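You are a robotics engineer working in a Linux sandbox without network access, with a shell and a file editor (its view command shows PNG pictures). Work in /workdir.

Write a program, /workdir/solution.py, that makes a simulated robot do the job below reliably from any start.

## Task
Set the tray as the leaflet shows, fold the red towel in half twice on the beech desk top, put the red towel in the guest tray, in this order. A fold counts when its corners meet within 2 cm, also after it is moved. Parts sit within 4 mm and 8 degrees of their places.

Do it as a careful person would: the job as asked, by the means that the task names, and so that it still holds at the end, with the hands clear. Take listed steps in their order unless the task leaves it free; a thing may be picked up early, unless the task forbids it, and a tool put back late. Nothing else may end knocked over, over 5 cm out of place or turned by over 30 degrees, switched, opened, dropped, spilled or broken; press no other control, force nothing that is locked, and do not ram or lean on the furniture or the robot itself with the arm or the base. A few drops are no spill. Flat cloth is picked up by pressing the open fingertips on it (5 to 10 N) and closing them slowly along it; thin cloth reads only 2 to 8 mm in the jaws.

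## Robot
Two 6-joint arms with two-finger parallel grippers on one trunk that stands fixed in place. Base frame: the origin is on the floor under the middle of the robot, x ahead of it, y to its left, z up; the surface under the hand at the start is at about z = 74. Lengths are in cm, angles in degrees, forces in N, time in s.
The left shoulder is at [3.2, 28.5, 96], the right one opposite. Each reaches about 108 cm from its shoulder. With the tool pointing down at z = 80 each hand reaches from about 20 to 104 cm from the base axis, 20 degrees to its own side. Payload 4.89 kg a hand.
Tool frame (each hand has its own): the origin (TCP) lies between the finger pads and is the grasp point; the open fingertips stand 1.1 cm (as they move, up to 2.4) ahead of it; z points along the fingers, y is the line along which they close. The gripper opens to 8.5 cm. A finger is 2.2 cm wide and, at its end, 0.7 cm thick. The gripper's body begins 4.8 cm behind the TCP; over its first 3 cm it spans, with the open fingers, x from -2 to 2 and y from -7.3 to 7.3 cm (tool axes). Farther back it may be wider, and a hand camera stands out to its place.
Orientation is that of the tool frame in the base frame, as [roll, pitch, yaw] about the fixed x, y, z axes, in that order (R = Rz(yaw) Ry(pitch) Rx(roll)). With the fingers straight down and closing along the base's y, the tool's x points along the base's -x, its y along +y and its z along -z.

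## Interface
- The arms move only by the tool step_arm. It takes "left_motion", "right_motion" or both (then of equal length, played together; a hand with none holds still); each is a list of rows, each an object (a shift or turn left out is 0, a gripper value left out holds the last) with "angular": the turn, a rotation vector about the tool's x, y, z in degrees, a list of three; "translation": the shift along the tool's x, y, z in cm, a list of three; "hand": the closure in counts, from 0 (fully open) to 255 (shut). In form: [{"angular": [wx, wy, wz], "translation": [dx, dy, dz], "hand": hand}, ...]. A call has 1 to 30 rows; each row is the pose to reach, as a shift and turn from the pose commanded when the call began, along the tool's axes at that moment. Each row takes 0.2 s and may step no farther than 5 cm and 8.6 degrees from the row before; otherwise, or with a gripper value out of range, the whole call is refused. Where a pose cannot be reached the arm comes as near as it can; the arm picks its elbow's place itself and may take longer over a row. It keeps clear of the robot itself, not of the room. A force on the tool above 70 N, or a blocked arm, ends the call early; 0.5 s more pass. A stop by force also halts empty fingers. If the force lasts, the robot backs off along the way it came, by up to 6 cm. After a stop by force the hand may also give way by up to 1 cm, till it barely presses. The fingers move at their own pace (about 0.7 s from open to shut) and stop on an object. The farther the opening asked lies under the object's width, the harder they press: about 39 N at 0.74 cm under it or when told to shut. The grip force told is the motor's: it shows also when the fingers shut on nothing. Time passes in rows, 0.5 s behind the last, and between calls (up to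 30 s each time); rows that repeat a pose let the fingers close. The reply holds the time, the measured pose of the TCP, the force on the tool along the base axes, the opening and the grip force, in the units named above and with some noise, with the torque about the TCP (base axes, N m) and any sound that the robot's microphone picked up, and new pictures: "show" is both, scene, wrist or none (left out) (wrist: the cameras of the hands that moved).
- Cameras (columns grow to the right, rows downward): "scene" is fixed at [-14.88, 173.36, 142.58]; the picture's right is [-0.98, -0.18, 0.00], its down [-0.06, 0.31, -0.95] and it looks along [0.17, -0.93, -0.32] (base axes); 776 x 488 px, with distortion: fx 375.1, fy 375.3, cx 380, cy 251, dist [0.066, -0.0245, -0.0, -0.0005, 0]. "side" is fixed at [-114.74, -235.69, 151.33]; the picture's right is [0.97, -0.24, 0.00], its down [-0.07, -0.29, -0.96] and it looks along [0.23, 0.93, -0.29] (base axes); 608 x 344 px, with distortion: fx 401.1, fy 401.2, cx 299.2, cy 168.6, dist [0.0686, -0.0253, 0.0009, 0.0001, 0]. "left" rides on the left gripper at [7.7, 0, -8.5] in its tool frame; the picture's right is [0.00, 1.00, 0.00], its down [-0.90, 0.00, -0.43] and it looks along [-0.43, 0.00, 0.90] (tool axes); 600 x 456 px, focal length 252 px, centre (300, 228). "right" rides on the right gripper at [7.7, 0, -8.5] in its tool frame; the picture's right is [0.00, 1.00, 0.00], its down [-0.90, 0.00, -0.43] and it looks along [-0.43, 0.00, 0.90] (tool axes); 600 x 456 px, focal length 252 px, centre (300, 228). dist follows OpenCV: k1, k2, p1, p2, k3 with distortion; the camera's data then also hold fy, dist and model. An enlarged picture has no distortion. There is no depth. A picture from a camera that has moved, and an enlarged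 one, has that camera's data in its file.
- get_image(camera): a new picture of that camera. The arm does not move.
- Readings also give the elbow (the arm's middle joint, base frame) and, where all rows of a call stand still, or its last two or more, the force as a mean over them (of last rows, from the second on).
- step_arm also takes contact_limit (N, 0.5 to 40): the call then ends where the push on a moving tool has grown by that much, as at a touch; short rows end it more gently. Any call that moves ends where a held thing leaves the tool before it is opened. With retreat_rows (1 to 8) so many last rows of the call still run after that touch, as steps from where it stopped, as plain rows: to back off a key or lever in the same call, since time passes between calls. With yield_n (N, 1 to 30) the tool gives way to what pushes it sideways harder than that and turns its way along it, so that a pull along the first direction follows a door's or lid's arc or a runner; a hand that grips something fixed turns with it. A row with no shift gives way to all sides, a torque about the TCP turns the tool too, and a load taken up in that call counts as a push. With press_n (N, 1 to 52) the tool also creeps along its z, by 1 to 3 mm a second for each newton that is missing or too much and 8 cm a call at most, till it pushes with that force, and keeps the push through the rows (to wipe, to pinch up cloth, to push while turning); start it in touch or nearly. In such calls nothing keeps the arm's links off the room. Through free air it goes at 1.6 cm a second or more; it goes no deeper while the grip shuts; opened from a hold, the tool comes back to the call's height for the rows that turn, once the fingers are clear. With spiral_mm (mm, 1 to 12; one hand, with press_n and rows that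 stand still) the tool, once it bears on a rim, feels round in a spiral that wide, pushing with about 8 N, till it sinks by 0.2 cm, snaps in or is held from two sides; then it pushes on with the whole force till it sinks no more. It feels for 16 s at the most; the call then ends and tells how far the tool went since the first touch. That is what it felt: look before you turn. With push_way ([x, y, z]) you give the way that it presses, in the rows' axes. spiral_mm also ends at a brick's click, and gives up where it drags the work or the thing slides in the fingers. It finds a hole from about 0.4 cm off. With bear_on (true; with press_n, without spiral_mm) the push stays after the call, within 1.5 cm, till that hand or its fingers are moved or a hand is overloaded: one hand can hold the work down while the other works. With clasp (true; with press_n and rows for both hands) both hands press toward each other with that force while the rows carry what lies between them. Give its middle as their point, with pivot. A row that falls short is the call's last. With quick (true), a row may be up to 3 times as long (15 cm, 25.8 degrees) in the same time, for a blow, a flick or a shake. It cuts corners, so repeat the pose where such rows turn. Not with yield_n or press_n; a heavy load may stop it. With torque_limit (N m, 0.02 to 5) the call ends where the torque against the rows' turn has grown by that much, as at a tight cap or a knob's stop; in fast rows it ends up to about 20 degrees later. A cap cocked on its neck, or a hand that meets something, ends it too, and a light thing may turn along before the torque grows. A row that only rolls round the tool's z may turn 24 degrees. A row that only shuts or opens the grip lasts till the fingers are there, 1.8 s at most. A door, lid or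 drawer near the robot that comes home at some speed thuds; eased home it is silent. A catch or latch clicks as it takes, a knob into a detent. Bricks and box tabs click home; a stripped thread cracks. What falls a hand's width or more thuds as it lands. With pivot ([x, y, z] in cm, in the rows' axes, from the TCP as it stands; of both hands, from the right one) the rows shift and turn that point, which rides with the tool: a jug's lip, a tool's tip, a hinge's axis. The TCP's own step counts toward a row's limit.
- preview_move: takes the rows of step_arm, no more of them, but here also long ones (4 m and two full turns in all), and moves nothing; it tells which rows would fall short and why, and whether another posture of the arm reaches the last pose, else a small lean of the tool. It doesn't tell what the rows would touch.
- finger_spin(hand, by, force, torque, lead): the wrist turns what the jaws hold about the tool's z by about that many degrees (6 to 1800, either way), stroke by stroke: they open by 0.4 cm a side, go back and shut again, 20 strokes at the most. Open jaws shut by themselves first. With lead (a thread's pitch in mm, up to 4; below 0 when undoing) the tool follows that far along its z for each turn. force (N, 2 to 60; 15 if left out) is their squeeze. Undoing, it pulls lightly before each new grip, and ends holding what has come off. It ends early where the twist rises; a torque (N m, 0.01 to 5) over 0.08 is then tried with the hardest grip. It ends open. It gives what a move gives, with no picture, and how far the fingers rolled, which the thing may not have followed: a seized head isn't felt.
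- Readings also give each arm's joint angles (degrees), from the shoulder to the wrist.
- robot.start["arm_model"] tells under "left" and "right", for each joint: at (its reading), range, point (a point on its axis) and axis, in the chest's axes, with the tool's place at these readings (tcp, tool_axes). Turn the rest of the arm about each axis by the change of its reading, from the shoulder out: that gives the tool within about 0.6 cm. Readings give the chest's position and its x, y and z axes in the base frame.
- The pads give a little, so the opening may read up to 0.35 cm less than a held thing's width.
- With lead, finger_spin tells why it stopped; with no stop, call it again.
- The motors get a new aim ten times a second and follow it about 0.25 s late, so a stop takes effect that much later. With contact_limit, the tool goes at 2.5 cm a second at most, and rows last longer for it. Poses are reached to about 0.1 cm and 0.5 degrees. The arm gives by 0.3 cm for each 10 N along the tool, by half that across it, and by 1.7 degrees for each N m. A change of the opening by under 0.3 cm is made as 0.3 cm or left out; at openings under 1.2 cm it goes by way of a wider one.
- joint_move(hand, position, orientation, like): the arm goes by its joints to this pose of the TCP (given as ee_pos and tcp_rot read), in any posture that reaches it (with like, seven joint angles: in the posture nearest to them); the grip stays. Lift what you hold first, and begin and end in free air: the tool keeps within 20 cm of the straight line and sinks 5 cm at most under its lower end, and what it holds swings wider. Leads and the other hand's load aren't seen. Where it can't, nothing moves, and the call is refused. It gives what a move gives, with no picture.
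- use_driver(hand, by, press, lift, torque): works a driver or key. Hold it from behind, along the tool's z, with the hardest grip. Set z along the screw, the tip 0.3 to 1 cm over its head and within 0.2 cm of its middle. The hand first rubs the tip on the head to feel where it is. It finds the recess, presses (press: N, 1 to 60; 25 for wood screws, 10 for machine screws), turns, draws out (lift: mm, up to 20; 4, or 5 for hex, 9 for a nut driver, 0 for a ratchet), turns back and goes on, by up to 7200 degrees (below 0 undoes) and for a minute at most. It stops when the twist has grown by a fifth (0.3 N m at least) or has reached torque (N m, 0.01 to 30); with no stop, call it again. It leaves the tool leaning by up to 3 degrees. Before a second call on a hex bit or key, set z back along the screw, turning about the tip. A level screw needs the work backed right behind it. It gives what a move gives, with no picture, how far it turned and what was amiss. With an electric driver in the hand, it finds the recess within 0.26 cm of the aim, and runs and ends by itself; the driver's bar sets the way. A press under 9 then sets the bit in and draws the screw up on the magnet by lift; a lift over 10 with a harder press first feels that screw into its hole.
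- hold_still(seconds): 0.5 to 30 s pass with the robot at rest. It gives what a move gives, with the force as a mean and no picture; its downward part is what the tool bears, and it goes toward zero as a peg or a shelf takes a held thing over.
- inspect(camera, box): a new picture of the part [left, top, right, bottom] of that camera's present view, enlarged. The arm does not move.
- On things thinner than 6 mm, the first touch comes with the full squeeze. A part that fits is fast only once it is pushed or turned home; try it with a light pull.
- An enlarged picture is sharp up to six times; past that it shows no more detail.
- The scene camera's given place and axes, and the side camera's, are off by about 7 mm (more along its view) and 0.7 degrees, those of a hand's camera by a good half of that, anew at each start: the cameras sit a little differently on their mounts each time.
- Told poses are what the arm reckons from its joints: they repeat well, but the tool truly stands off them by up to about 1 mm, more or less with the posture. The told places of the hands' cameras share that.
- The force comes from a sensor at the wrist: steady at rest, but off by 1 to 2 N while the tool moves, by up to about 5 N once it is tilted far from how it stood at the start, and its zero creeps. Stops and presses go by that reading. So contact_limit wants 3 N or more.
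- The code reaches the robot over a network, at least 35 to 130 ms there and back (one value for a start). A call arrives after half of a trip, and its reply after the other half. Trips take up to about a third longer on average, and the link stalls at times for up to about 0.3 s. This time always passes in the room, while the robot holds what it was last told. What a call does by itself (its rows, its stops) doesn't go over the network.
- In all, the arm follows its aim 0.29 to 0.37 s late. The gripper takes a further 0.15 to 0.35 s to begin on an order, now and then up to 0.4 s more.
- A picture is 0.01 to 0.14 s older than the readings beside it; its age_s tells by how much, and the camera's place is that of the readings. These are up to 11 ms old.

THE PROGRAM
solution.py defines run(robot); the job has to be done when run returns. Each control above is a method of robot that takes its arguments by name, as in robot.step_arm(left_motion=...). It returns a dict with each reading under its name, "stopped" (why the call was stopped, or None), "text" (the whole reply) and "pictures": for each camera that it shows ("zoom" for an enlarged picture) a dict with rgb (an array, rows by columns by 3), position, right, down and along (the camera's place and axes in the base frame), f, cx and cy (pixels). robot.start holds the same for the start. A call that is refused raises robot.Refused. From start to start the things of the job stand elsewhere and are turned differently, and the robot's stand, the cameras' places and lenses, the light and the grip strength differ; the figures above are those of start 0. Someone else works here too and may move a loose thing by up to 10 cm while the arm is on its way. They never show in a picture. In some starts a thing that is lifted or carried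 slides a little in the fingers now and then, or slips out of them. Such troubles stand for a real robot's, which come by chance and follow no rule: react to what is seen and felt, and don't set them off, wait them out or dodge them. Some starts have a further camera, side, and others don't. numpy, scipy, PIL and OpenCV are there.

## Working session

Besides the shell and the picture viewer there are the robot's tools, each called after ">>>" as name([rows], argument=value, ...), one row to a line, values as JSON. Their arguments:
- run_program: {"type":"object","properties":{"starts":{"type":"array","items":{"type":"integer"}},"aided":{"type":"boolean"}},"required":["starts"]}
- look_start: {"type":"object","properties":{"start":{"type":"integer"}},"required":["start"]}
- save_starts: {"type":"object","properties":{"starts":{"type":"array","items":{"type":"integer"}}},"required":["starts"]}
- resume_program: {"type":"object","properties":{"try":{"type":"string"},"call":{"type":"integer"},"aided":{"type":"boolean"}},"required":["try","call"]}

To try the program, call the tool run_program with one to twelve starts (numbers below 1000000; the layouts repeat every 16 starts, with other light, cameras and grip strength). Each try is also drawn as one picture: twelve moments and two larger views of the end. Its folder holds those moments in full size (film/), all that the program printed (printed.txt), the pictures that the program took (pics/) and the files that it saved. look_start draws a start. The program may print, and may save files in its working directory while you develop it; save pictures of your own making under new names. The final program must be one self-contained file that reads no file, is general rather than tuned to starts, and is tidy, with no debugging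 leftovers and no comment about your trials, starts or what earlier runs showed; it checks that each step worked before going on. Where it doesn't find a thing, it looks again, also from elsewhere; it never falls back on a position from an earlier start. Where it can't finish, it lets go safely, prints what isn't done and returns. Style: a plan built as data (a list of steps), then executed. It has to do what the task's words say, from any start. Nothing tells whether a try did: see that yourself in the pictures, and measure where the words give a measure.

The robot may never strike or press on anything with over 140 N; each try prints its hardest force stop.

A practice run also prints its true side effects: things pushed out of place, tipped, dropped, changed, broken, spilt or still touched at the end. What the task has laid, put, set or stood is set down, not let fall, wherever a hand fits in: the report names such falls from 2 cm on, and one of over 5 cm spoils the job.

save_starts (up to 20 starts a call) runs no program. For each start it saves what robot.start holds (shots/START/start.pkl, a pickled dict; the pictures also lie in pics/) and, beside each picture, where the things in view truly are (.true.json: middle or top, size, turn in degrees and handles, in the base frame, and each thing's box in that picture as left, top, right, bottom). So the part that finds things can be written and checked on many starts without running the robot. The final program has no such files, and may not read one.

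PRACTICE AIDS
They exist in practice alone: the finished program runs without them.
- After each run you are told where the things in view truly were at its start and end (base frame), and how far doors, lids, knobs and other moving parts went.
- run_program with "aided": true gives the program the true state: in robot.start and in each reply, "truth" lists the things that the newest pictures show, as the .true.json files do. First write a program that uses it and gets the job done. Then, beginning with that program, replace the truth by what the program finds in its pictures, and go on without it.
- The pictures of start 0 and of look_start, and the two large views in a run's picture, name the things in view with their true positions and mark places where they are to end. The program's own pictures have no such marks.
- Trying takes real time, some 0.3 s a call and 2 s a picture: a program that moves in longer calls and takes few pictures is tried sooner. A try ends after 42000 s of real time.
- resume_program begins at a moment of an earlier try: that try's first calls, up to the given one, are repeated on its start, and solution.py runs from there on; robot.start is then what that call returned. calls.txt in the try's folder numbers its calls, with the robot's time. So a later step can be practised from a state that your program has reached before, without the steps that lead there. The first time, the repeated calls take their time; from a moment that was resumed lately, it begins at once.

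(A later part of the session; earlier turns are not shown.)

```bash
cd /workdir && cat build.py dev/debug.py dev/common.py dev/e_all.py dev/e_x.py dev/mock.py dev/rep.sh dev/short.sh dev/sheet.py dev/util.py; ls runs | tail -50
```

```text
"""usage: build.py [experiment file]: joins src/*.py (plus dev/debug.py and the experiment) into solution.py"""
import sys,glob
code=''.join(open(f).read() for f in sorted(glob.glob('/workdir/src/*.py')))
open('/workdir/dev/lib.py','w').write(code)
if len(sys.argv)>1:
    code+='\n\n'+open('/workdir/dev/debug.py').read()+'\n\n'+open('/workdir/dev/common.py').read()+'\n\n'+open(sys.argv[1]).read()
compile(code,'solution.py','exec')
open('/workdir/solution.py','w').write(code)
import time, pickle, os
def truth(r):
    t=r.get('truth') or []
    if isinstance(t,dict): t=t.get('things',t)
    return {(x['name']+('_top' if 'top' in x else '')):x for x in t}
class Spy:
    """Logs every call to log.txt and keeps every reply that has pictures."""
    def __init__(s,robot):
        s.robot=robot; s.start=robot.start; s.Refused=robot.Refused; s.n=0; s.t0=time.time(); s.f=open('log.txt','a'); s.truth=truth(robot.start)
        Spy.me=s
    def note(s,*a):
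        print(*a,file=s.f,flush=True)
    def __getattr__(s,name):
        def call(**k):
            r=getattr(s.robot,name)(**k); s.n+=1
            line='#%d %.0fs %s'%(s.n,time.time()-s.t0,name)
            if 't' in r: line+=' t=%.1f'%r['t']
            for h in HANDS:
                if h+'_motion' in k and h+'_ee_pos' in r:
                    line+=' | %s%d %s %s F%s o%.2f'%(h[0],len(k[h+'_motion']),r[h+'_ee_pos'],r[h+'_tcp_rot'],r[h+'_force'],r[h+'_opening'])
            line+=' '+' '.join('%s=%s'%(a,b) for a,b in k.items() if 'motion' not in a)
            if r.get('stopped'): line+=' STOP '+r['stopped'][:70]
            extra=[l for l in r['text'].split('\n') if not l.startswith(('t:','left_','right_','chest','left joints','right joints','stopped')) and ' times; ' not in l and l.strip()]
            if extra: line+=' TEXT '+' / '.join(extra)[:300]
            s.note(line)
            if r.get('pictures'):
                pickle.dump(r,open('reply_%03d.pkl'%s.n,'wb'))
                T=truth(r); s.truth.update(T)
                t=T.get('red towel')
                if t and (t['own_corners']!=getattr(s,'was',None)):
                    s.was=t['own_corners']; s.note('      towel',t['own_corners'],t['lies_open'],t['top_z'])
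            return r
        return call
def note(*a): Spy.me.note(*a)
def dump(bench):
    pickle.dump(dict(desk=bench.desk,places={s.name:p for s,p in bench.places.items()},cams={h:(c.mount,c.tint) for h,c in bench.cameras.items()},wood=bench.wood,front=bench.front),open('state.pkl','wb'))
def resume(robot,d):
    bench=Bench.__new__(Bench); st=pickle.load(open(d+'/state.pkl','rb'))
    if 'arm_model' not in robot.start:
        s0=pickle.load(open('/workdir/shots/0/start.pkl','rb')); robot.start=dict(s0,**robot.start)
    bench.__init__(robot); bench.desk=st['desk']; bench.wood=st['wood']
    bench.front=st.get('front',57.3)
    for h,(m,t) in st['cams'].items(): bench.cameras[h].mount=m; bench.cameras[h].tint=t
    bench.places={s:st['places'][s.name] for s in PARTS+RINGS}; bench.seated=list(PARTS); dump(bench)
    return bench
def corners(): return np.array(Spy.me.truth['red towel']['own_corners'])
SEATS = (Seat(CUP, BIG_RING, 0.0), Seat(STRAINER, CUP, 3.2), Seat(LID, STRAINER, 4.3), Seat(POT, SMALL_RING, 0.0, -45.0))
START=int(os.getcwd().split('start')[-1]); NEAR_LEAN=18.0
DEPTH,WIDE,BITE,LIFT={48:(2.3,7.0,4.5,4.5),49:(3.0,7.0,4.5,8.0),50:(2.3,8.0,3.5,6.0),51:(3.0,8.0,4.5,4.5),54:(2.3,7.5,4.5,8.0),63:(2.6,7.5,3.5,6.0)}.get(START,(2.3,7.5,4.5,6.0))
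def snapshot(bench,hand,cloth):
    if cloth.share<0.02: return
    v=cloth.view; px=v.project(np.column_stack([cloth.points,np.full(len(cloth.points),bench.desk)])); lo,hi=px.min(0)-20,px.max(0)+20
    c=(lo+hi)/2; h=max((hi-lo)[0]/2,(hi-lo)[1]/2*600/456); h=np.array([h,h*456/600]); c=np.clip(c,h,v.size-h)
    try: bench.robot.inspect(camera=hand,box=[int(x) for x in (*(c-h),*(c+h))])
    except Exception as e: note('zoom',e)
    if 'red towel' in Spy.me.truth:
        C=corners(); d=np.linalg.norm(C[:,None]-C[None],axis=-1); note('   TRUTH',C.tolist(),'pairs %.1f %.1f / %.1f %.1f all %.2f'%(d[0,1],d[2,3],d[0,3],d[1,2],d.max()))
def run(robot):
    robot=Spy(robot); bench=Bench(robot); survey(bench); dump(bench); note('front',bench.front,DEPTH,WIDE,BITE,LIFT)
    for seat in SEATS: set_part(bench,seat)
    dump(bench); note('TRAY DONE')
    bench.go('right',bench.raised('right',17))
    try:
        note('STEP spread'); cloth=spread_towel(bench)
        for f in (fold_once,fold_twice,stow_towel):
            note('STEP',f.__name__); cloth=f(bench,cloth)
    except Trouble as t: note('FAILED',t); print('FAILED',t)
NEAR_LEAN=18.0; DEPTH,WIDE,BITE,LIFT=2.6,7.0,5.0,5.0
def snapshot(bench,hand,cloth):
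    if cloth.share<0.02: return
    v=cloth.view; px=v.project(np.column_stack([cloth.points,np.full(len(cloth.points),bench.desk)])); lo,hi=px.min(0)-20,px.max(0)+20
    c=(lo+hi)/2; h=max((hi-lo)[0]/2,(hi-lo)[1]/2*600/456); h=np.array([h,h*456/600]); c=np.clip(c,h,v.size-h)
    try: bench.robot.inspect(camera=hand,box=[int(x) for x in (*(c-h),*(c+h))])
    except Exception as e: note('zoom',e)
    if 'red towel' in Spy.me.truth:
        C=corners(); d=np.linalg.norm(C[:,None]-C[None],axis=-1); note('   TRUTH',C.tolist(),'all %.2f'%d.max())
def ridge(bench,cloth,force,opening):
    near,far=crease_ends(cloth,1.6); yaw=bearing(far-near); near=near+0.7*heading(yaw)
    pinch(bench,cloth,{'right':(far,yaw,(0,0)),'left':(near,yaw,(0,0))},opening,force)
    line=Line(bench); line.width-=0.3; line.go((line.middle,TOWEL_SHORT/2+0.5,line.angle))
    return line
def fold2(bench,cloth,force,opening,shift):
    near,far=crease_ends(cloth,1.6); yaw=bearing(far-near); near=near+0.7*heading(yaw); tray=tray_centre(bench)
    arms=bench.arms
    touch(bench,cloth,{'right':(far+shift*LEFT,yaw,(0,0)),'left':(near+shift*LEFT,yaw,(0,0))},opening,force)
    arms.grip(HANDS,*np.linspace(opening,1.5,6)[1:],0.0,press_n=force,show='wrist')
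    for k in range(3):
        if arms.opening('left')<0.9: break
        p=arms.measured('left'); p[2]+=0.2; s=(1,-1,1)[k]
        arms.move({'left':[p]},opening=1.9)
        arms.move({'left':[p+np.array([0,0.5*s,0.3,0,0,-14*s])]},opening=1.9,show='wrist')
        arms.grip(['left'],0.0,show='wrist'); arms.move({'left':[p]})
    lift_off(bench,HANDS)
    line=Line(bench); line.width-=0.3; line.go((line.middle,TOWEL_SHORT/2+0.5,line.angle)); line.stretch(line.width+3.0)
    line.lay(TOWEL_SHORT/2-opening/2+0.7,np.array([tray[0],max(tray[1]+20.0,-19.0)]),-LEFT,24.0,180.0)
    let_go(bench,HANDS,4.0)
    cloth=see_towel(bench,"right",(tray[0],tray[1]+17.0),0.8); check_folded(cloth,(TOWEL_LONG/2,TOWEL_SHORT/2),3.0)
    return cloth
def run(robot):
    robot=Spy(robot); bench=resume(robot,'/workdir/runs/015_start63')
    k=int(os.getcwd().split('/')[-1][:3])-23; note('variant',k)
    cloth=Cloth(bench,bench.look('right'),0.4)
    try:
        if k==0: stow_towel(bench,fold2(bench,cloth,16.0,8.3,0.5))
        if k==1: fold2(bench,cloth,12.0,7.3,0.5)
    except Trouble as t: note('FAILED',t)
"""kinematic mock: flat synthetic pictures, checks rows and reach"""
import sys,os,pickle,numpy as np,cv2
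from scipy.spatial.transform import Rotation as R
FRONT=float(sys.argv[1]); TY=float(sys.argv[2])
os.makedirs('/tmp/m_start%s'%sys.argv[3],exist_ok=True); os.chdir('/tmp/m_start%s'%sys.argv[3]); open('log.txt','w')
sys.path.insert(0,'/workdir'); import solution as S
K=8; xs=np.arange(30,130,1/K); ys=np.arange(-90,90,1/K); X,Y=np.meshgrid(xs,ys,indexing='ij')
def draw(polys):
    im=np.zeros(X.shape+(3,),np.uint8); im[:]=(190,140,85); im[X<FRONT]=(90,88,85); im[(abs(X-FRONT-22.3)<18.5)&(abs(Y-TY)<10.5)]=(45,45,45)
    for P,ang in polys:
        m=np.zeros(X.shape,np.uint8); cv2.fillPoly(m,[np.int32([((p[1]+90)*K,(p[0]-30)*K) for p in P])],1)
        c,s=np.cos(np.radians(ang)),np.sin(np.radians(ang)); w=((X*c+Y*s)%4.4<1)|((Y*c-X*s)%4.4<1)
        im[(m>0)&~w]=(150,40,32); im[(m>0)&w]=(175,125,105)
    return im
def box(c,a,b): return [(c[0]+i*a/2,c[1]+j*b/2) for i,j in((1,1),(1,-1),(-1,-1),(-1,1))]
F=FRONT; Yc=max(TY+35.5,3)
STAGES=[[([(F+32,36),(F+14,42),(F+8,18),(F+18,14)],20)],
 [([(F+17,Yc+27),(F+8,Yc+2),(F+16,Yc-16),(F+26,Yc+4)],30)],
 [([(F+8,Yc+23.7),(F+8,Yc-23.7),(F+30.3,Yc-8)],-35+90),([(F+8,Yc+23.7),(F+8,Yc-23.7),(F+30.3,Yc+8)],55-0)],
 [(box((F+17,Yc),27.3,38.8),0)],[(box((F+15.5,Yc),27.3,38.8),0)],[(box((F+17,Yc),19.4,27.3),0)],[(box((F+16.7,max(TY+22,-14)+4),19.4,13.6),0)],[(box((F+16.7,TY),19.4,13.6),0)]]
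STAGES[2][0]=(STAGES[2][0][0],-35); STAGES[2][1]=(STAGES[2][1][0],35)
IM=[draw(s) for s in STAGES]
class Robot:
    Refused=ValueError
    def __init__(s):
        s.start=pickle.load(open('/workdir/shots/0/start.pkl','rb')); s.t=0; s.stage=0
        s.p={h:np.array(s.start[h+'_ee_pos'],float) for h in S.HANDS}; s.R={h:R.from_euler('xyz',s.start[h+'_tcp_rot'],degrees=True).as_matrix() for h in S.HANDS}; s.o=dict.fromkeys(S.HANDS,8.5); s.worst={}
    def pic(s,h):
        A=s.R[h]; eye=s.p[h]+A@[7.7,0,-8.5]; ax=[A@np.array(v) for v in([0,1,0],[-.903,0,-.43],[-.43,0,.903])]
        u,v=np.meshgrid((np.arange(600)-299.5)/252,(np.arange(456)-227.5)/252); d=u[...,None]*ax[0]+v[...,None]*ax[1]+ax[2]
        P=eye+d*((74-eye[2])/np.minimum(d[...,2:],-.01))
        return dict(rgb=cv2.remap(IM[s.stage],np.float32((P[...,1]+90)*K),np.float32((P[...,0]-30)*K),1,borderMode=cv2.BORDER_REPLICATE),position=eye,right=ax[0],down=ax[1],along=ax[2],f=252,cx=300,cy=228)
    def reply(s,hs=()):
        r=dict(t=round(s.t,1),stopped=None,text='',pictures={h:s.pic(h) for h in hs})
        for h in S.HANDS: r.update({h+'_ee_pos':s.p[h].round(2).tolist(),h+'_tcp_rot':R.from_matrix(s.R[h]).as_euler('xyz',degrees=True).round(1).tolist(),h+'_force':[0,0,0],h+'_opening':max(s.o[h],.3),h+'_grasp_force':0})
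        return r
    def inspect(s,**k): return s.reply()
    def get_image(s,camera): return s.reply([camera])
    def step_arm(s,show=None,**k):
        hs=[h for h in S.HANDS if h+'_motion' in k]; adv=False
        for h in hs:
            rows=k[h+'_motion']; assert 1<=len(rows)<=30; p0,R0=s.p[h],s.R[h]; was=s.o[h]
            for r in rows:
                p=p0+R0@r['translation']; A=R0@R.from_rotvec(r['angular'],degrees=True).as_matrix()
                assert np.linalg.norm(p-s.p[h])<5 and np.degrees(R.from_matrix(s.R[h].T@A).magnitude())<8.6,(p-s.p[h])
                s.p[h],s.R[h]=p,A
                if 'hand' in r: s.o[h]=8.5*(1-r['hand']/255)
                lean=S.unit(A[:2,2])*np.degrees(np.arccos(min(1,-A[2,2]))); yaw=S.bearing((S.swing(lean).T@A@S.TOOL_DOWN)[:,0])
                sp=s.arms.spare_reach(h,S.pose_at(p,p[2],yaw,lean))
                if sp<0.4 or abs(yaw)>140: print('  !!',h,p.round(1),round(yaw),lean.round(),round(sp,1),'stage',s.stage)
            if 'press_n' in k: s.p[h][2]=74+S.tip_length(s.o[h])
            adv|=was<.5 and s.o[h]>2
        if adv or (s.stage==0 and hs==['right'] and s.o['left']<.5): s.stage+=1
        s.t+=.2*len(rows)+.7
        return s.reply(hs if show else ())
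rob=Robot(); spy=S.Spy(rob); b=S.Bench(spy); rob.arms=b.arms; b.overview(); b.front=FRONT
b.places={x:np.array([FRONT+34.8,TY+(-4.5 if x not in(S.POT,S.SMALL_RING) else 4.9),74.5]) for x in S.PARTS+S.RINGS}
c=S.spread_towel(b)
for f in (S.fold_once,S.fold_twice,S.stow_towel): S.note('STEP',f.__name__); c=f(b,c)
print('ok',rob.t)
for d in /workdir/runs/$1_start*; do echo "== $d"; sed -n '/TRAY DONE/,$p' $d/log.txt | grep -vE "^#|      towel|      corners|      pair" | sed 's/^ *//' | cut -c1-${2:-170} | tr '\n' '|' | sed 's/|STEP/\nSTEP/g'; echo; grep STOP $d/log.txt | grep -v contact_limit | cut -c1-250; done
for d in "$@"; do echo "== $d"; sed -n '/TRAY DONE\|variant/,$p' /workdir/runs/$d/log.txt | sed -E 's/ [0-9]+s step_arm t=[0-9.]+//; s/\] \[-?1[0-9][0-9]\.[^]]*\]/]/g; s/show=wrist//; s/, /,/g' | cut -c1-170 | awk '/^#/{printf "\n%s",$0;next}{sub(/^ +/," ");printf "%s",$0}' | sed -E 's/ +/ /g' | cut -c1-260; echo; done
"""sheet.py RUN k cols [first last]: rectified zooms with truth corners, one row per start"""
from util import *
rows=[]; k=float(sys.argv[2]); a,b=(int(x) for x in sys.argv[3:5]) if len(sys.argv)>3 else (0,99)
for d in sorted(glob.glob(f'/workdir/runs/{sys.argv[1]}_start*'),key=lambda d:int(d.split('start')[-1])):
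    log=open(d+'/log.txt').read(); row=[]; F=state(d)[0].get('front',57.3); last=None
    for n,h in re.findall(r'^#(\d+) .*inspect.* camera=(\w+)',log,re.M):
        v=view(d,int(n),h,key='zoom'); t=truth(v.reply).get('red towel')
        if t and t['own_corners']==last: continue
        last=t and t['own_corners']; c=v.eye+v.axes[:,2]*0; ray=v.axes@np.append((v.size/2-v.centre)/v.focal,1); c=v.eye+ray*(74-v.eye[2])/ray[2]
        im=rect(v,int(F-3),int(F+35),int(c[1]-26),int(c[1]+26),k=k); row.append((im,d.split('start')[-1]+' #'+n))
    if row: rows.append(row[a:b])
n=max(map(len,rows)); blank=(np.zeros((5,5,3),np.uint8),''); cells=[(r+[blank]*n)[i] for r in rows for i in range(n)]
mont([c[0] for c in cells],'/workdir/view/a.png',n,1.0,[c[1] for c in cells])
import sys; sys.path[:0]=['/workdir/dev','/workdir']
from lib import *
import glob,pickle,time,os,re
from mont import mont
np.set_printoptions(precision=2,suppress=True,linewidth=200)
def truth(r): return {(x['name']+('_top' if 'top' in x else '')):x for x in (r.get('truth') or [])}
def state(d):
    st=pickle.load(open(d+'/state.pkl','rb')); cams={}
    for h,(m,t) in st['cams'].items():
        cams[h]=Camera(); cams[h].mount=m; cams[h].tint=t
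    return st,cams
def reply(d,n): return pickle.load(open(d+'/reply_%03d.pkl'%n,'rb'))
def view(d,n,h='right',cams=None,key=None):
    r=reply(d,n); cams=cams or state(d)[1]; p=r['pictures'][key or h]
    v=View(p,cams[h],r.get(h+'_opening',8.5)); v.bgr=p['rgb'][:,:,::-1].copy(); v.reply=r; return v
def dots(im,px,col=(0,255,0),k=1,r=1):
    for p in np.reshape(px,(-1,2)): cv2.circle(im,tuple(((p+.5)*k).astype(int).tolist()),r,col,-1)
def lastn(d,key):
    return [int(f[-7:-4]) for f in sorted(glob.glob(d+'/reply_*.pkl')) if key in pickle.load(open(f,'rb'))['pictures']]
def rect(v,x0=55,x1=98,y0=-22,y1=32,k=16,z=74.2,tr=None):
    g=plane(np.arange(x1,x0,-1/k),np.arange(y1,y0,-1/k),z); im=sample(v.bgr,v.project(g))
    for x in range(60,x1,5): cv2.putText(im,str(x),(0,int((x1-x)*k)+4),0,0.35,(255,255,255),1)
    for y in range(-50,y1,5): cv2.putText(im,'|%d'%y,(int((y1-y)*k)-1,im.shape[0]-3),0,0.35,(255,255,255),1)
    t=truth(v.reply).get('red towel')
    if t:
        for i,c in enumerate(t['own_corners']):
            p=(int((y1-c[1])*k),int((x1-c[0])*k)); cv2.circle(im,p,3,(0,255,0),-1); cv2.putText(im,str(i+1),(p[0]+4,p[1]-4-8*(i%2)),0,0.4,(0,255,0),1)
    return im
import lib
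lib.note=print; lib.snapshot=lambda *a:0
class B:
    def __init__(s,d):
        st,s.cameras=state(d); s.desk=st['desk']; s.wood=st['wood']; s.front=float(np.median(WORK_X[np.argmax(s.wood[:, np.abs(WORK_Y) < 20.0], axis=0)])); s.places={x:st['places'][x.name] for x in PARTS+RINGS}
def mark(im,p,x1=98,y1=32,k=16,col=(255,255,0),d=None):
    q=lambda p:(int((y1-p[1])*k),int((x1-p[0])*k)); cv2.circle(im,q(p),4,col,1)
    if d is not None: cv2.line(im,q(p),q(p[:2]+3*d),col,1)
005_start2
005_start3
005_start5
005_start6
005_start9
006_start0
006_start14
006_start15
006_start2
006_start5
006_start6
007_start17
007_start19
007_start20
007_start23
007_start24
007_start26
008_start16
008_start18
008_start21
008_start22
008_start27
008_start29
009_start18
010_start18
011_start18
012_start18
013_start33
013_start37
013_start38
013_start42
013_start46
013_start47
014_start1
014_start6
015_start48
015_start49
015_start50
015_start51
015_start54
015_start63
016_start63
017_start63
018_start63
019_start63
020_start63
021_start63
022_start63
023_start63
024_start63
```

View /workdir/start0/pics/000_scene.png

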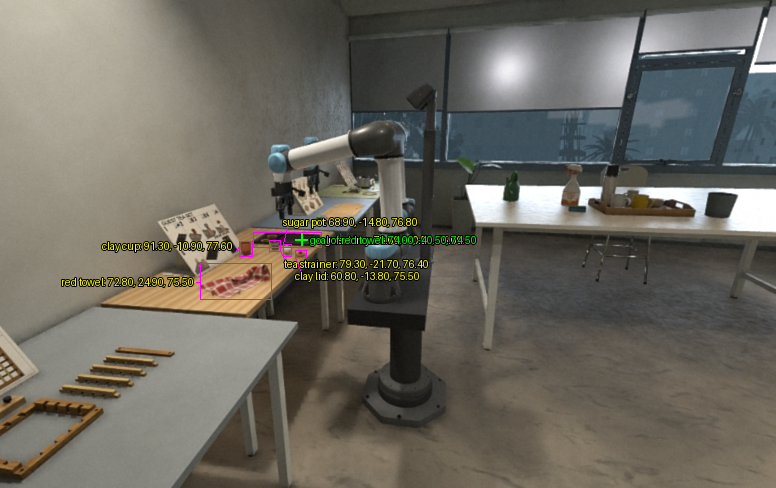

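```bash
cd /workdir/dev && python sheet.py 015 7 0 8 && cd .. && bash dev/rep.sh 015 200; nproc; free -g | head -2
```

```text
== /workdir/runs/015_start48

#17 161s step_arm t=57.4 | r3 [91.09, -10.85, 83.37] [180.0, 5.0, -180.0] F[1.0, 0.0, 2.0] o5.00  STOP stopped in row 3 (right hand): the held thing left the tool; the comma
== /workdir/runs/015_start49
TRAY DONE
STEP spread|TRUTH [[72.4, 11.2, 75.2], [78.4, 2.6, 74.1], [93.9, 21.8, 74.1], [77.5, 28.7, 74.1]] pairs 10.5 17.8 / 18.3 24.7 all 26.12|flat? share 0.44 [82.3 13.4] [27.6 17.7] 72.1 3.2 [(101, np.float32(0.18)), (128, np.float32(0.26)), (109, np.float32(0.56)), (135, np.float32(0.2)), (146, np.float32(0.46)), (114, np.float32(0.58))]|pinch at left [79.4 26.1] changed 0.01|pinched [0.24]|TRUTH [[73.8, 3.4, 74.1], [68.0, -8.3, 74.3], [77.7, 18.6, 74.2], [74.5, 32.2, 76.2]] pairs 13.1 14.1 / 28.9 28.6 all 41.06|tail [67.5  -8.25] length 37.802134736466556|pinch at right [66.7 -5.4] changed 0.04|pinched [0.29]|stretched to 43.208652740421144|TRUTH [[83.5, -4.2, 74.1], [64.9, -19.1, 76.1], [83.0, 10.2, 74.1], [62.7, 27.2, 75.4]] pairs 23.9 26.5 / 37.7 34.5 all 46.36|flat? share 0.57 [72.  3.] [24.6 22.9] 46.9 12.1 [(60, np.float32(0.39)), (57, np.float32(0.36)), (57, np.float32(0.36)), (99, np.float32(0.61)), (101, np.float32(0.6))]|pinch at left [64. 25.] changed 0.03|pinched [0.2]|TRUTH [[78.5, -6.3, 74.1], [62.2, -12.3, 74.9], [74.1, 13.6, 74.3], [74.0, 31.5, 77.6]] pairs 17.4 18.2 / 38.2 28.5 all 45.44|tail [ 61.75 -11.75] length 42.56301823584276|pinch at right [63. -9.] changed 0.02|pinched [0.24]|stretched to 43.92259327066772|TRUTH [[84.0, -5.7, 74.1], [62.8, -20.7, 76.0], [78.9, 11.3, 74.1], [62.0, 25.7, 75.1]] pairs 26.0 22.2 / 38.4 35.9 all 46.42|flat? share 0.58 [71.5  1.5] [25.6 22.5] 50.3 11.6 [(53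, np.float32(0.47)), (60, np.float32(0.31)), (119, np.float32(0.64)), (98, np.float32(0.61))]|pinch at left [77.2 10.6] changed 0.02|pinch at right [ 63.3 -18.2] changed 0.03|pinched [4.05, 4.16]|stretched to 37.99570612931879|TRUTH [[84.0, -5.7, 74.1], [62.3, -20.6, 75.8], [81.2, 11.1, 74.1], [61.7, 25.5, 75.2]] pairs 26.4 24.3 / 38.4 36.9 all 46.11|flat? share 0.58 [71.5  1.6] [25.7 22.2] 52.0 11.4 [(53, np.float32(0.44)), (58, np.float32(0.43)), (104, np.float32(0.6)), (97, np.float32(0.6))]|pinch at left [78.1 10.2] changed 0.01|pinch at right [ 63.  -18.3] changed 0.02|pinched [0.33, 1.17]|stretched to 32.75504512344955|TRUTH [[61.5, -15.4, 74.1], [87.5, -14.2, 74.7], [88.3, 21.9, 75.8], [63.0, 16.9, 74.1]] pairs 26.0 25.8 / 32.3 36.1 all 45.96|flat? share 0.88 [74.3  2.7] [35.7 25.8] 87.9 2.2 [(94, np.float32(0.64)), (107, np.float32(0.6)), (76, np.float32(0.46)), (71, np.float32(0.36))]|pinch at left [64.5 18. ] changed 0.02|pinch at right [ 63.7 -13. ] changed 0.01|pinched [0.48, 0.2]|stretched to 31.068510689564306|TRUTH [[57.9, -12.4, 74.1], [85.0, -13.6, 74.5], [81.2, 20.9, 74.1], [58.2, 17.9, 74.1]] pairs 27.1 23.2 / 30.3 34.7 all 41.36|flat? share 0.85 [71.6  3.5] [34.  26.2] 89.9 1.8 [(103, np.float32(0.61)), (84, np.float32(0.54)), (96, np.float32(0.61)), (87, np.float32(0.54))]|pinch at left [59.9 18.4] changed 0.01|pinch at right [ 60.3 -10.4] changed 0.00|pinched [0.44, 0.29]|stretched to 28.94014274815074|TRUTH [[58.8, -14.1, 76.0], [83.7, -14.5, 74.5], [75.5, 12.6, 74.1], [57.8, 17.7, 74.1]] pairs 24.9 18.4 / 31.9 28.3 all 41.33|flat? share 0.80 [70.9  2.4] [32.3 26.2] 90.1 1.8 [(153, np.float32(0.64)), (81, np.float32(0.39)), (73, np.float32(0.28)), (137, np.float32(0.59)), (103, np.float32(0.63))]|pinch at left [59.7 18. ] changed 0.02|pinched [0.44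]|TRUTH [[75.4, 5.8, 74.8], [70.6, -11.0, 74.4], [74.5, 7.3, 74.1], [74.0, 30.2, 76.3]] pairs 17.5 23.0 / 24.5 18.7 all 41.38|tail [ 70.5  -10.75] length 39.883447067788836|pinch at right [70.7 -7.8] changed 0.01|pinched [0.29]|stretched to 43.115765673985415|TRUTH [[81.9, -3.8, 74.9], [62.9, -21.4, 75.1], [84.1, 9.3, 75.4], [60.8, 20.6, 74.1]] pairs 25.9 25.9 / 32.3 37.3 all 42.06|FAILED the towel does not lie flat|
#98 1565s step_arm t=275.2 | l6 [77.32, 10.67, 76.41] [180.0, 0.4, -157.6] F[-0.6, 0.4, 1.3] o4.05 | r6 [63.3, -18.19, 76.21] [-179.9, 0.1, 69.3] F[0.5, 0.1, 0.5] o4.16 press_n=7.0 STOP stopped in row 2 (right hand): the held thing left the tool; the
== /workdir/runs/015_start50
TRAY DONE
STEP spread|TRUTH [[67.7, 24.5, 74.1], [75.7, 18.7, 74.1], [79.2, 41.4, 74.1], [66.3, 33.5, 74.1]] pairs 9.9 15.1 / 9.1 23.0 all 22.97|flat? share 0.34 [76.2 30.3] [24.4 17.6] 45.5 1.0 [(105, np.float32(0.32)), (128, np.float32(0.19)), (131, np.float32(0.18)), (130, np.float32(0.19)), (135, np.float32(0.43)), (115, np.float32(0.4))]|pinch at left [69.5 33. ] changed 0.10|pinched [0.34]|TRUTH [[76.7, 1.6, 74.1], [65.6, -8.6, 74.1], [73.6, 11.4, 74.1], [76.1, 31.7, 75.2]] pairs 15.1 20.5 / 30.1 21.5 all 41.66|tail [65.5  -8.25] length 38.26214459237189|pinch at right [66.  -5.3] changed 0.00|pinched [0.23]|stretched to 41.64296373070343|TRUTH [[81.0, -4.0, 75.6], [62.7, -20.0, 75.8], [83.9, 10.9, 75.3], [64.2, 25.6, 74.1]] pairs 24.3 24.6 / 34.1 37.5 all 45.66|flat? share 0.54 [72.4  4.3] [24.3 19.4] 53.9 13.7 [(47, np.float32(0.52)), (79, np.float32(0.15)), (113, np.float32(0.52)), (91, np.float32(0.52))]|pinch at left [81.8 10.4] changed 0.01|pinch at right [ 63.5 -18.4] changed 0.02|pinched [0.34, 0.15]|stretched to 35.400802182485066|TRUTH [[62.8, -16.3, 74.1], [89.0, -15.2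, 74.1], [86.6, 20.5, 76.2], [61.7, 23.1, 74.4]] pairs 26.2 25.1 / 39.4 35.8 all 47.03|flat? share 0.94 [74.   3.3] [37.3 26.3] 90.7 1.4 [(100, np.float32(0.62)), (107, np.float32(0.63)), (82, np.float32(0.28)), (81, np.float32(0.28)), (96, np.float32(0.6))]|pinch at left [63.5 21.3] changed 0.00|pinch at right [ 64.3 -14.1] changed 0.00|pinched [0.0, 0.23]|FAILED the towel is not in the left hand|
#18 173s step_arm t=59.1 | r7 [90.86, -28.64, 83.07] [179.8, 0.1, 177.8] F[0.3, 0.5, -0.2] o5.02 show=wrist STOP stopped in row 5 (right hand): the held thing left the tool; the comma
== /workdir/runs/015_start51
TRAY DONE
STEP spread|TRUTH [[70.7, 29.1, 74.1], [73.6, 19.3, 74.1], [90.2, 36.5, 74.1], [80.0, 42.7, 74.2]] pairs 10.2 11.9 / 16.5 23.9 all 24.26|flat? share 0.34 [79.6 29.3] [22.9 18.6] 4.7 3.6 [(103, np.float32(0.19)), (115, np.float32(0.03)), (113, np.float32(0.22)), (92, np.float32(0.55))]|pinch at left [90.3 33.3] changed 0.02|pinched [0.26]|TRUTH [[71.3, -9.5, 74.2], [83.3, -0.3, 74.1], [74.1, 32.7, 75.9], [76.3, 14.4, 74.1]] pairs 15.1 18.5 / 24.4 34.3 all 42.33|tail [71. -9.] length 38.12508693855865|pinch at right [70.7 -6. ] changed 0.04|pinched [0.23]|stretched to 43.37572889455064|TRUTH [[63.3, -21.5, 74.1], [83.9, -6.3, 74.1], [64.9, 26.2, 74.2], [75.8, 9.2, 74.1]] pairs 25.6 20.2 / 33.1 37.6 all 47.73|flat? share 0.59 [70.6  0.1] [25.7 19.3] 123.1 12.4 [(83, np.float32(0.31)), (94, np.float32(0.6)), (137, np.float32(0.51)), (105, np.float32(0.64))]|pinch at left [64.5 23. ] changed 0.02|pinch at right [80.6 -5.8] changed 0.01|pinched [0.36, 0.2]|stretched to 33.112606779304514|TRUTH [[63.3, -18.9, 74.1], [89.0, -16.1, 74.3], [88.8, 21.7, 74.4], [64.9, 19.0, 76.2]] pairs 25.9 24.1 / 38.0 37.8 all 47.94|flat? share 0.94 [75.3  1.2] [37.6 26.5] 92.0 1.2 [(98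, np.float32(0.63)), (130, np.float32(0.61)), (90, np.float32(0.58)), (60, np.float32(0.33))]|pinch at left [67.  17.9] changed 0.03|pinch at right [ 65.5 -16.3] changed 0.00|pinched [0.26, 0.23]|stretched to 33.80152849952996|TRUTH [[57.8, -15.5, 74.1], [84.9, -14.3, 74.1], [79.1, 24.4, 74.1], [58.7, 19.4, 75.5]] pairs 27.1 21.1 / 34.9 39.1 all 45.23|flat? share 0.89 [71.7  4.2] [38.5 24.1] 94.3 3.1 [(93, np.float32(0.55)), (93, np.float32(0.56)), (88, np.float32(0.46)), (122, np.float32(0.52)), (98, np.float32(0.64))]
STEP fold_once|pinch at left [82.3  5.2] changed 0.00|pinch at right [61.3  3.3] changed 0.10|pinched [0.23, 0.4]|stretched to 22.138618456416673|TRUTH [[66.1, -13.6, 74.3], [63.7, 14.1, 74.1], [63.0, 15.8, 74.4], [65.0, -9.4, 76.1]] pairs 27.8 25.3 / 4.7 1.9 all 29.56|folded? share 0.504 [73.   1.6] [27.3 19.5] 90.2 1.0
STEP fold_twice|pinch at right [81.1  2.3] changed 0.03|pinch at left [64.8  1.2] changed 0.04|pinched [1.16, 0.43]|stretched to 16.48610714727333|TRUTH [[65.7, -7.6, 74.1], [66.4, -7.2, 74.2], [64.1, -9.1, 74.2], [66.6, -18.2, 74.2]] pairs 0.8 9.4 / 10.6 3.0 all 11.00|folded? share 0.281 [ 74.3 -15.5] [19.5 15.5] 1.0 0.9
STEP stow_towel|tray [ 74.25 -40.5 ] guess [ 74.  -40.3] score 0.90|pinch at right [ 74.4 -21.5] changed 0.01|pinched [0.4]|TRUTH [[66.6, -31.0, 74.6], [67.3, -30.9, 74.8], [64.9, -32.2, 75.4], [62.8, -34.5, 74.6]] pairs 0.7 3.2 / 5.2 2.8 all 5.77|folded? share 0.307 [ 73.9 -38.5] [21.5 15.2] -4.4 1.3|tray [ 74.25 -40.75] guess [ 74.2 -40.5] score 0.86|FAILED the towel does not lie within the tray|
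== /workdir/runs/015_start54

#18 177s step_arm t=60.5 | r9 [95.07, -36.05, 83.47] [179.7, 4.7, 177.8] F[0.1, -0.6, 1.9] o5.02 show=wrist STOP stopped in row 8 (right hand): the held thing left the tool; the comma
== /workdir/runs/015_start63
TRAY DONE
STEP spread|TRUTH [[81.0, 31.4, 74.8], [84.6, 22.3, 74.1], [100.3, 44.0, 74.1], [87.1, 48.8, 74.1]] pairs 9.8 14.0 / 18.5 26.8 all 26.78|TRUTH [[81.0, 31.4, 74.8], [84.6, 22.3, 74.1], [100.3, 44.0, 74.1], [87.1, 48.8, 74.1]] pairs 9.8 14.0 / 18.5 26.8 all 26.78|flat? share 0.38 [89.  33.5] [26.3 16.2] 70.0 1.4 [(128, np.float32(0.18)), (122, np.float32(0.24)), (135, np.float32(0.22)), (110, np.float32(0.34)), (90, np.float32(0.47))]|pinch at left [87.8 45.6] changed 0.01|pinched [0.21]|TRUTH [[78.5, 7.2, 74.1], [69.9, -9.3, 74.2], [76.9, 23.2, 74.1], [79.3, 34.1, 78.2]] pairs 18.6 11.9 / 27.2 33.2 all 44.59|tail [69.75 -9.  ] length 41.0252278408868|pinch at right [70.1 -6. ] changed 0.00|pinched [0.24]|stretched to 43.95871942190336|TRUTH [[88.9, -3.3, 74.1], [68.2, -19.4, 75.3], [89.4, 11.6, 74.1], [67.5, 26.7, 75.1]] pairs 26.3 26.6 / 36.9 37.6 all 46.11|flat? share 0.54 [78.2  4.5] [23.8 19.6] 54.1 13.8 [(62, np.float32(0.23)), (50, np.float32(0.38)), (98, np.float32(0.54)), (96, np.float32(0.53))]|pinch at left [86.2 11. ] changed 0.02|pinch at right [ 69.4 -17.7] changed 0.02|pinched [0.24, 0.24]|stretched to 33.36243143397379|TRUTH [[66.2, -14.9, 74.2], [92.9, -12.3, 74.1], [92.9, 24.1, 75.1], [67.2, 24.7, 74.2]] pairs 26.8 25.7 / 39.6 36.4 all 47.27|flat? share 0.93 [78.4  4.6] [37.2 26. ] 90.4 1.4 [(96, np.float32(0.59)), (101, np.float32(0.59)), (88, np.float32(0.5)), (72, np.float32(0.24))]|pinch at left [68.8 22.2] changed 0.00|pinch at right [ 68.1 -12.7] changed 0.00|pinched [0.21, 0.27]|stretched to 34.65737618281943|TRUTH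 [[63.5, -14.5, 74.8], [90.1, -14.2, 74.2], [89.4, 25.4, 74.4], [63.0, 22.8, 74.1]] pairs 26.6 26.5 / 37.3 39.6 all 47.57|flat? share 0.94 [77.2  5.3] [38.1 25.6] 92.6 1.6 [(82, np.float32(0.47)), (151, np.float32(0.52)), (81, np.float32(0.21)), (90, np.float32(0.5)), (98, np.float32(0.55))]
STEP fold_once|pinch at left [88.6  5.5] changed 0.01|pinch at right [66.   4.7] changed 0.16|pinched [0.33, 0.21]|stretched to 24.201475151431847|TRUTH [[69.2, -9.9, 74.1], [68.5, 17.8, 74.1], [68.3, 17.4, 74.6], [70.0, -10.1, 74.8]] pairs 27.7 27.6 / 1.1 0.7 all 27.95|folded? share 0.489 [78.4  4.1] [26.9 19. ] 92.4 0.6
STEP fold_twice|pinch at right [86.3  4.3] changed 0.01|pinch at left [70.5  3.9] changed 0.06|pinched [0.36, 0.39]|stretched to 16.39196192178937|TRUTH [[69.0, 0.2, 74.2], [69.0, 2.7, 74.1], [68.0, 0.9, 75.0], [69.4, -0.4, 74.1]] pairs 2.5 2.1 / 0.7 2.2 all 3.13|folded? share 0.272 [78.4 -5.1] [19.4 14.9] 5.1 0.7
STEP stow_towel|tray [ 79.25 -30.5 ] guess [ 78.9 -30.4] score 0.87|pinch at right [ 79.  -11.2] changed 0.02|pinched [0.24]|TRUTH [[69.1, -23.7, 75.1], [69.1, -21.3, 74.7], [69.1, -23.9, 76.0], [69.5, -22.6, 74.6]] pairs 2.4 2.0 / 1.3 2.9 all 2.91|folded? share 0.283 [ 79.1 -28.5] [19.  15.7] 10.5 2.3|tray [ 79.25 -30.75] guess [ 79.2 -30.5] score 0.83|FAILED the towel does not lie within the tray|
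2
               total        used        free      shared  buff/cache   available
Mem:               3           0           3           0           0           3
```

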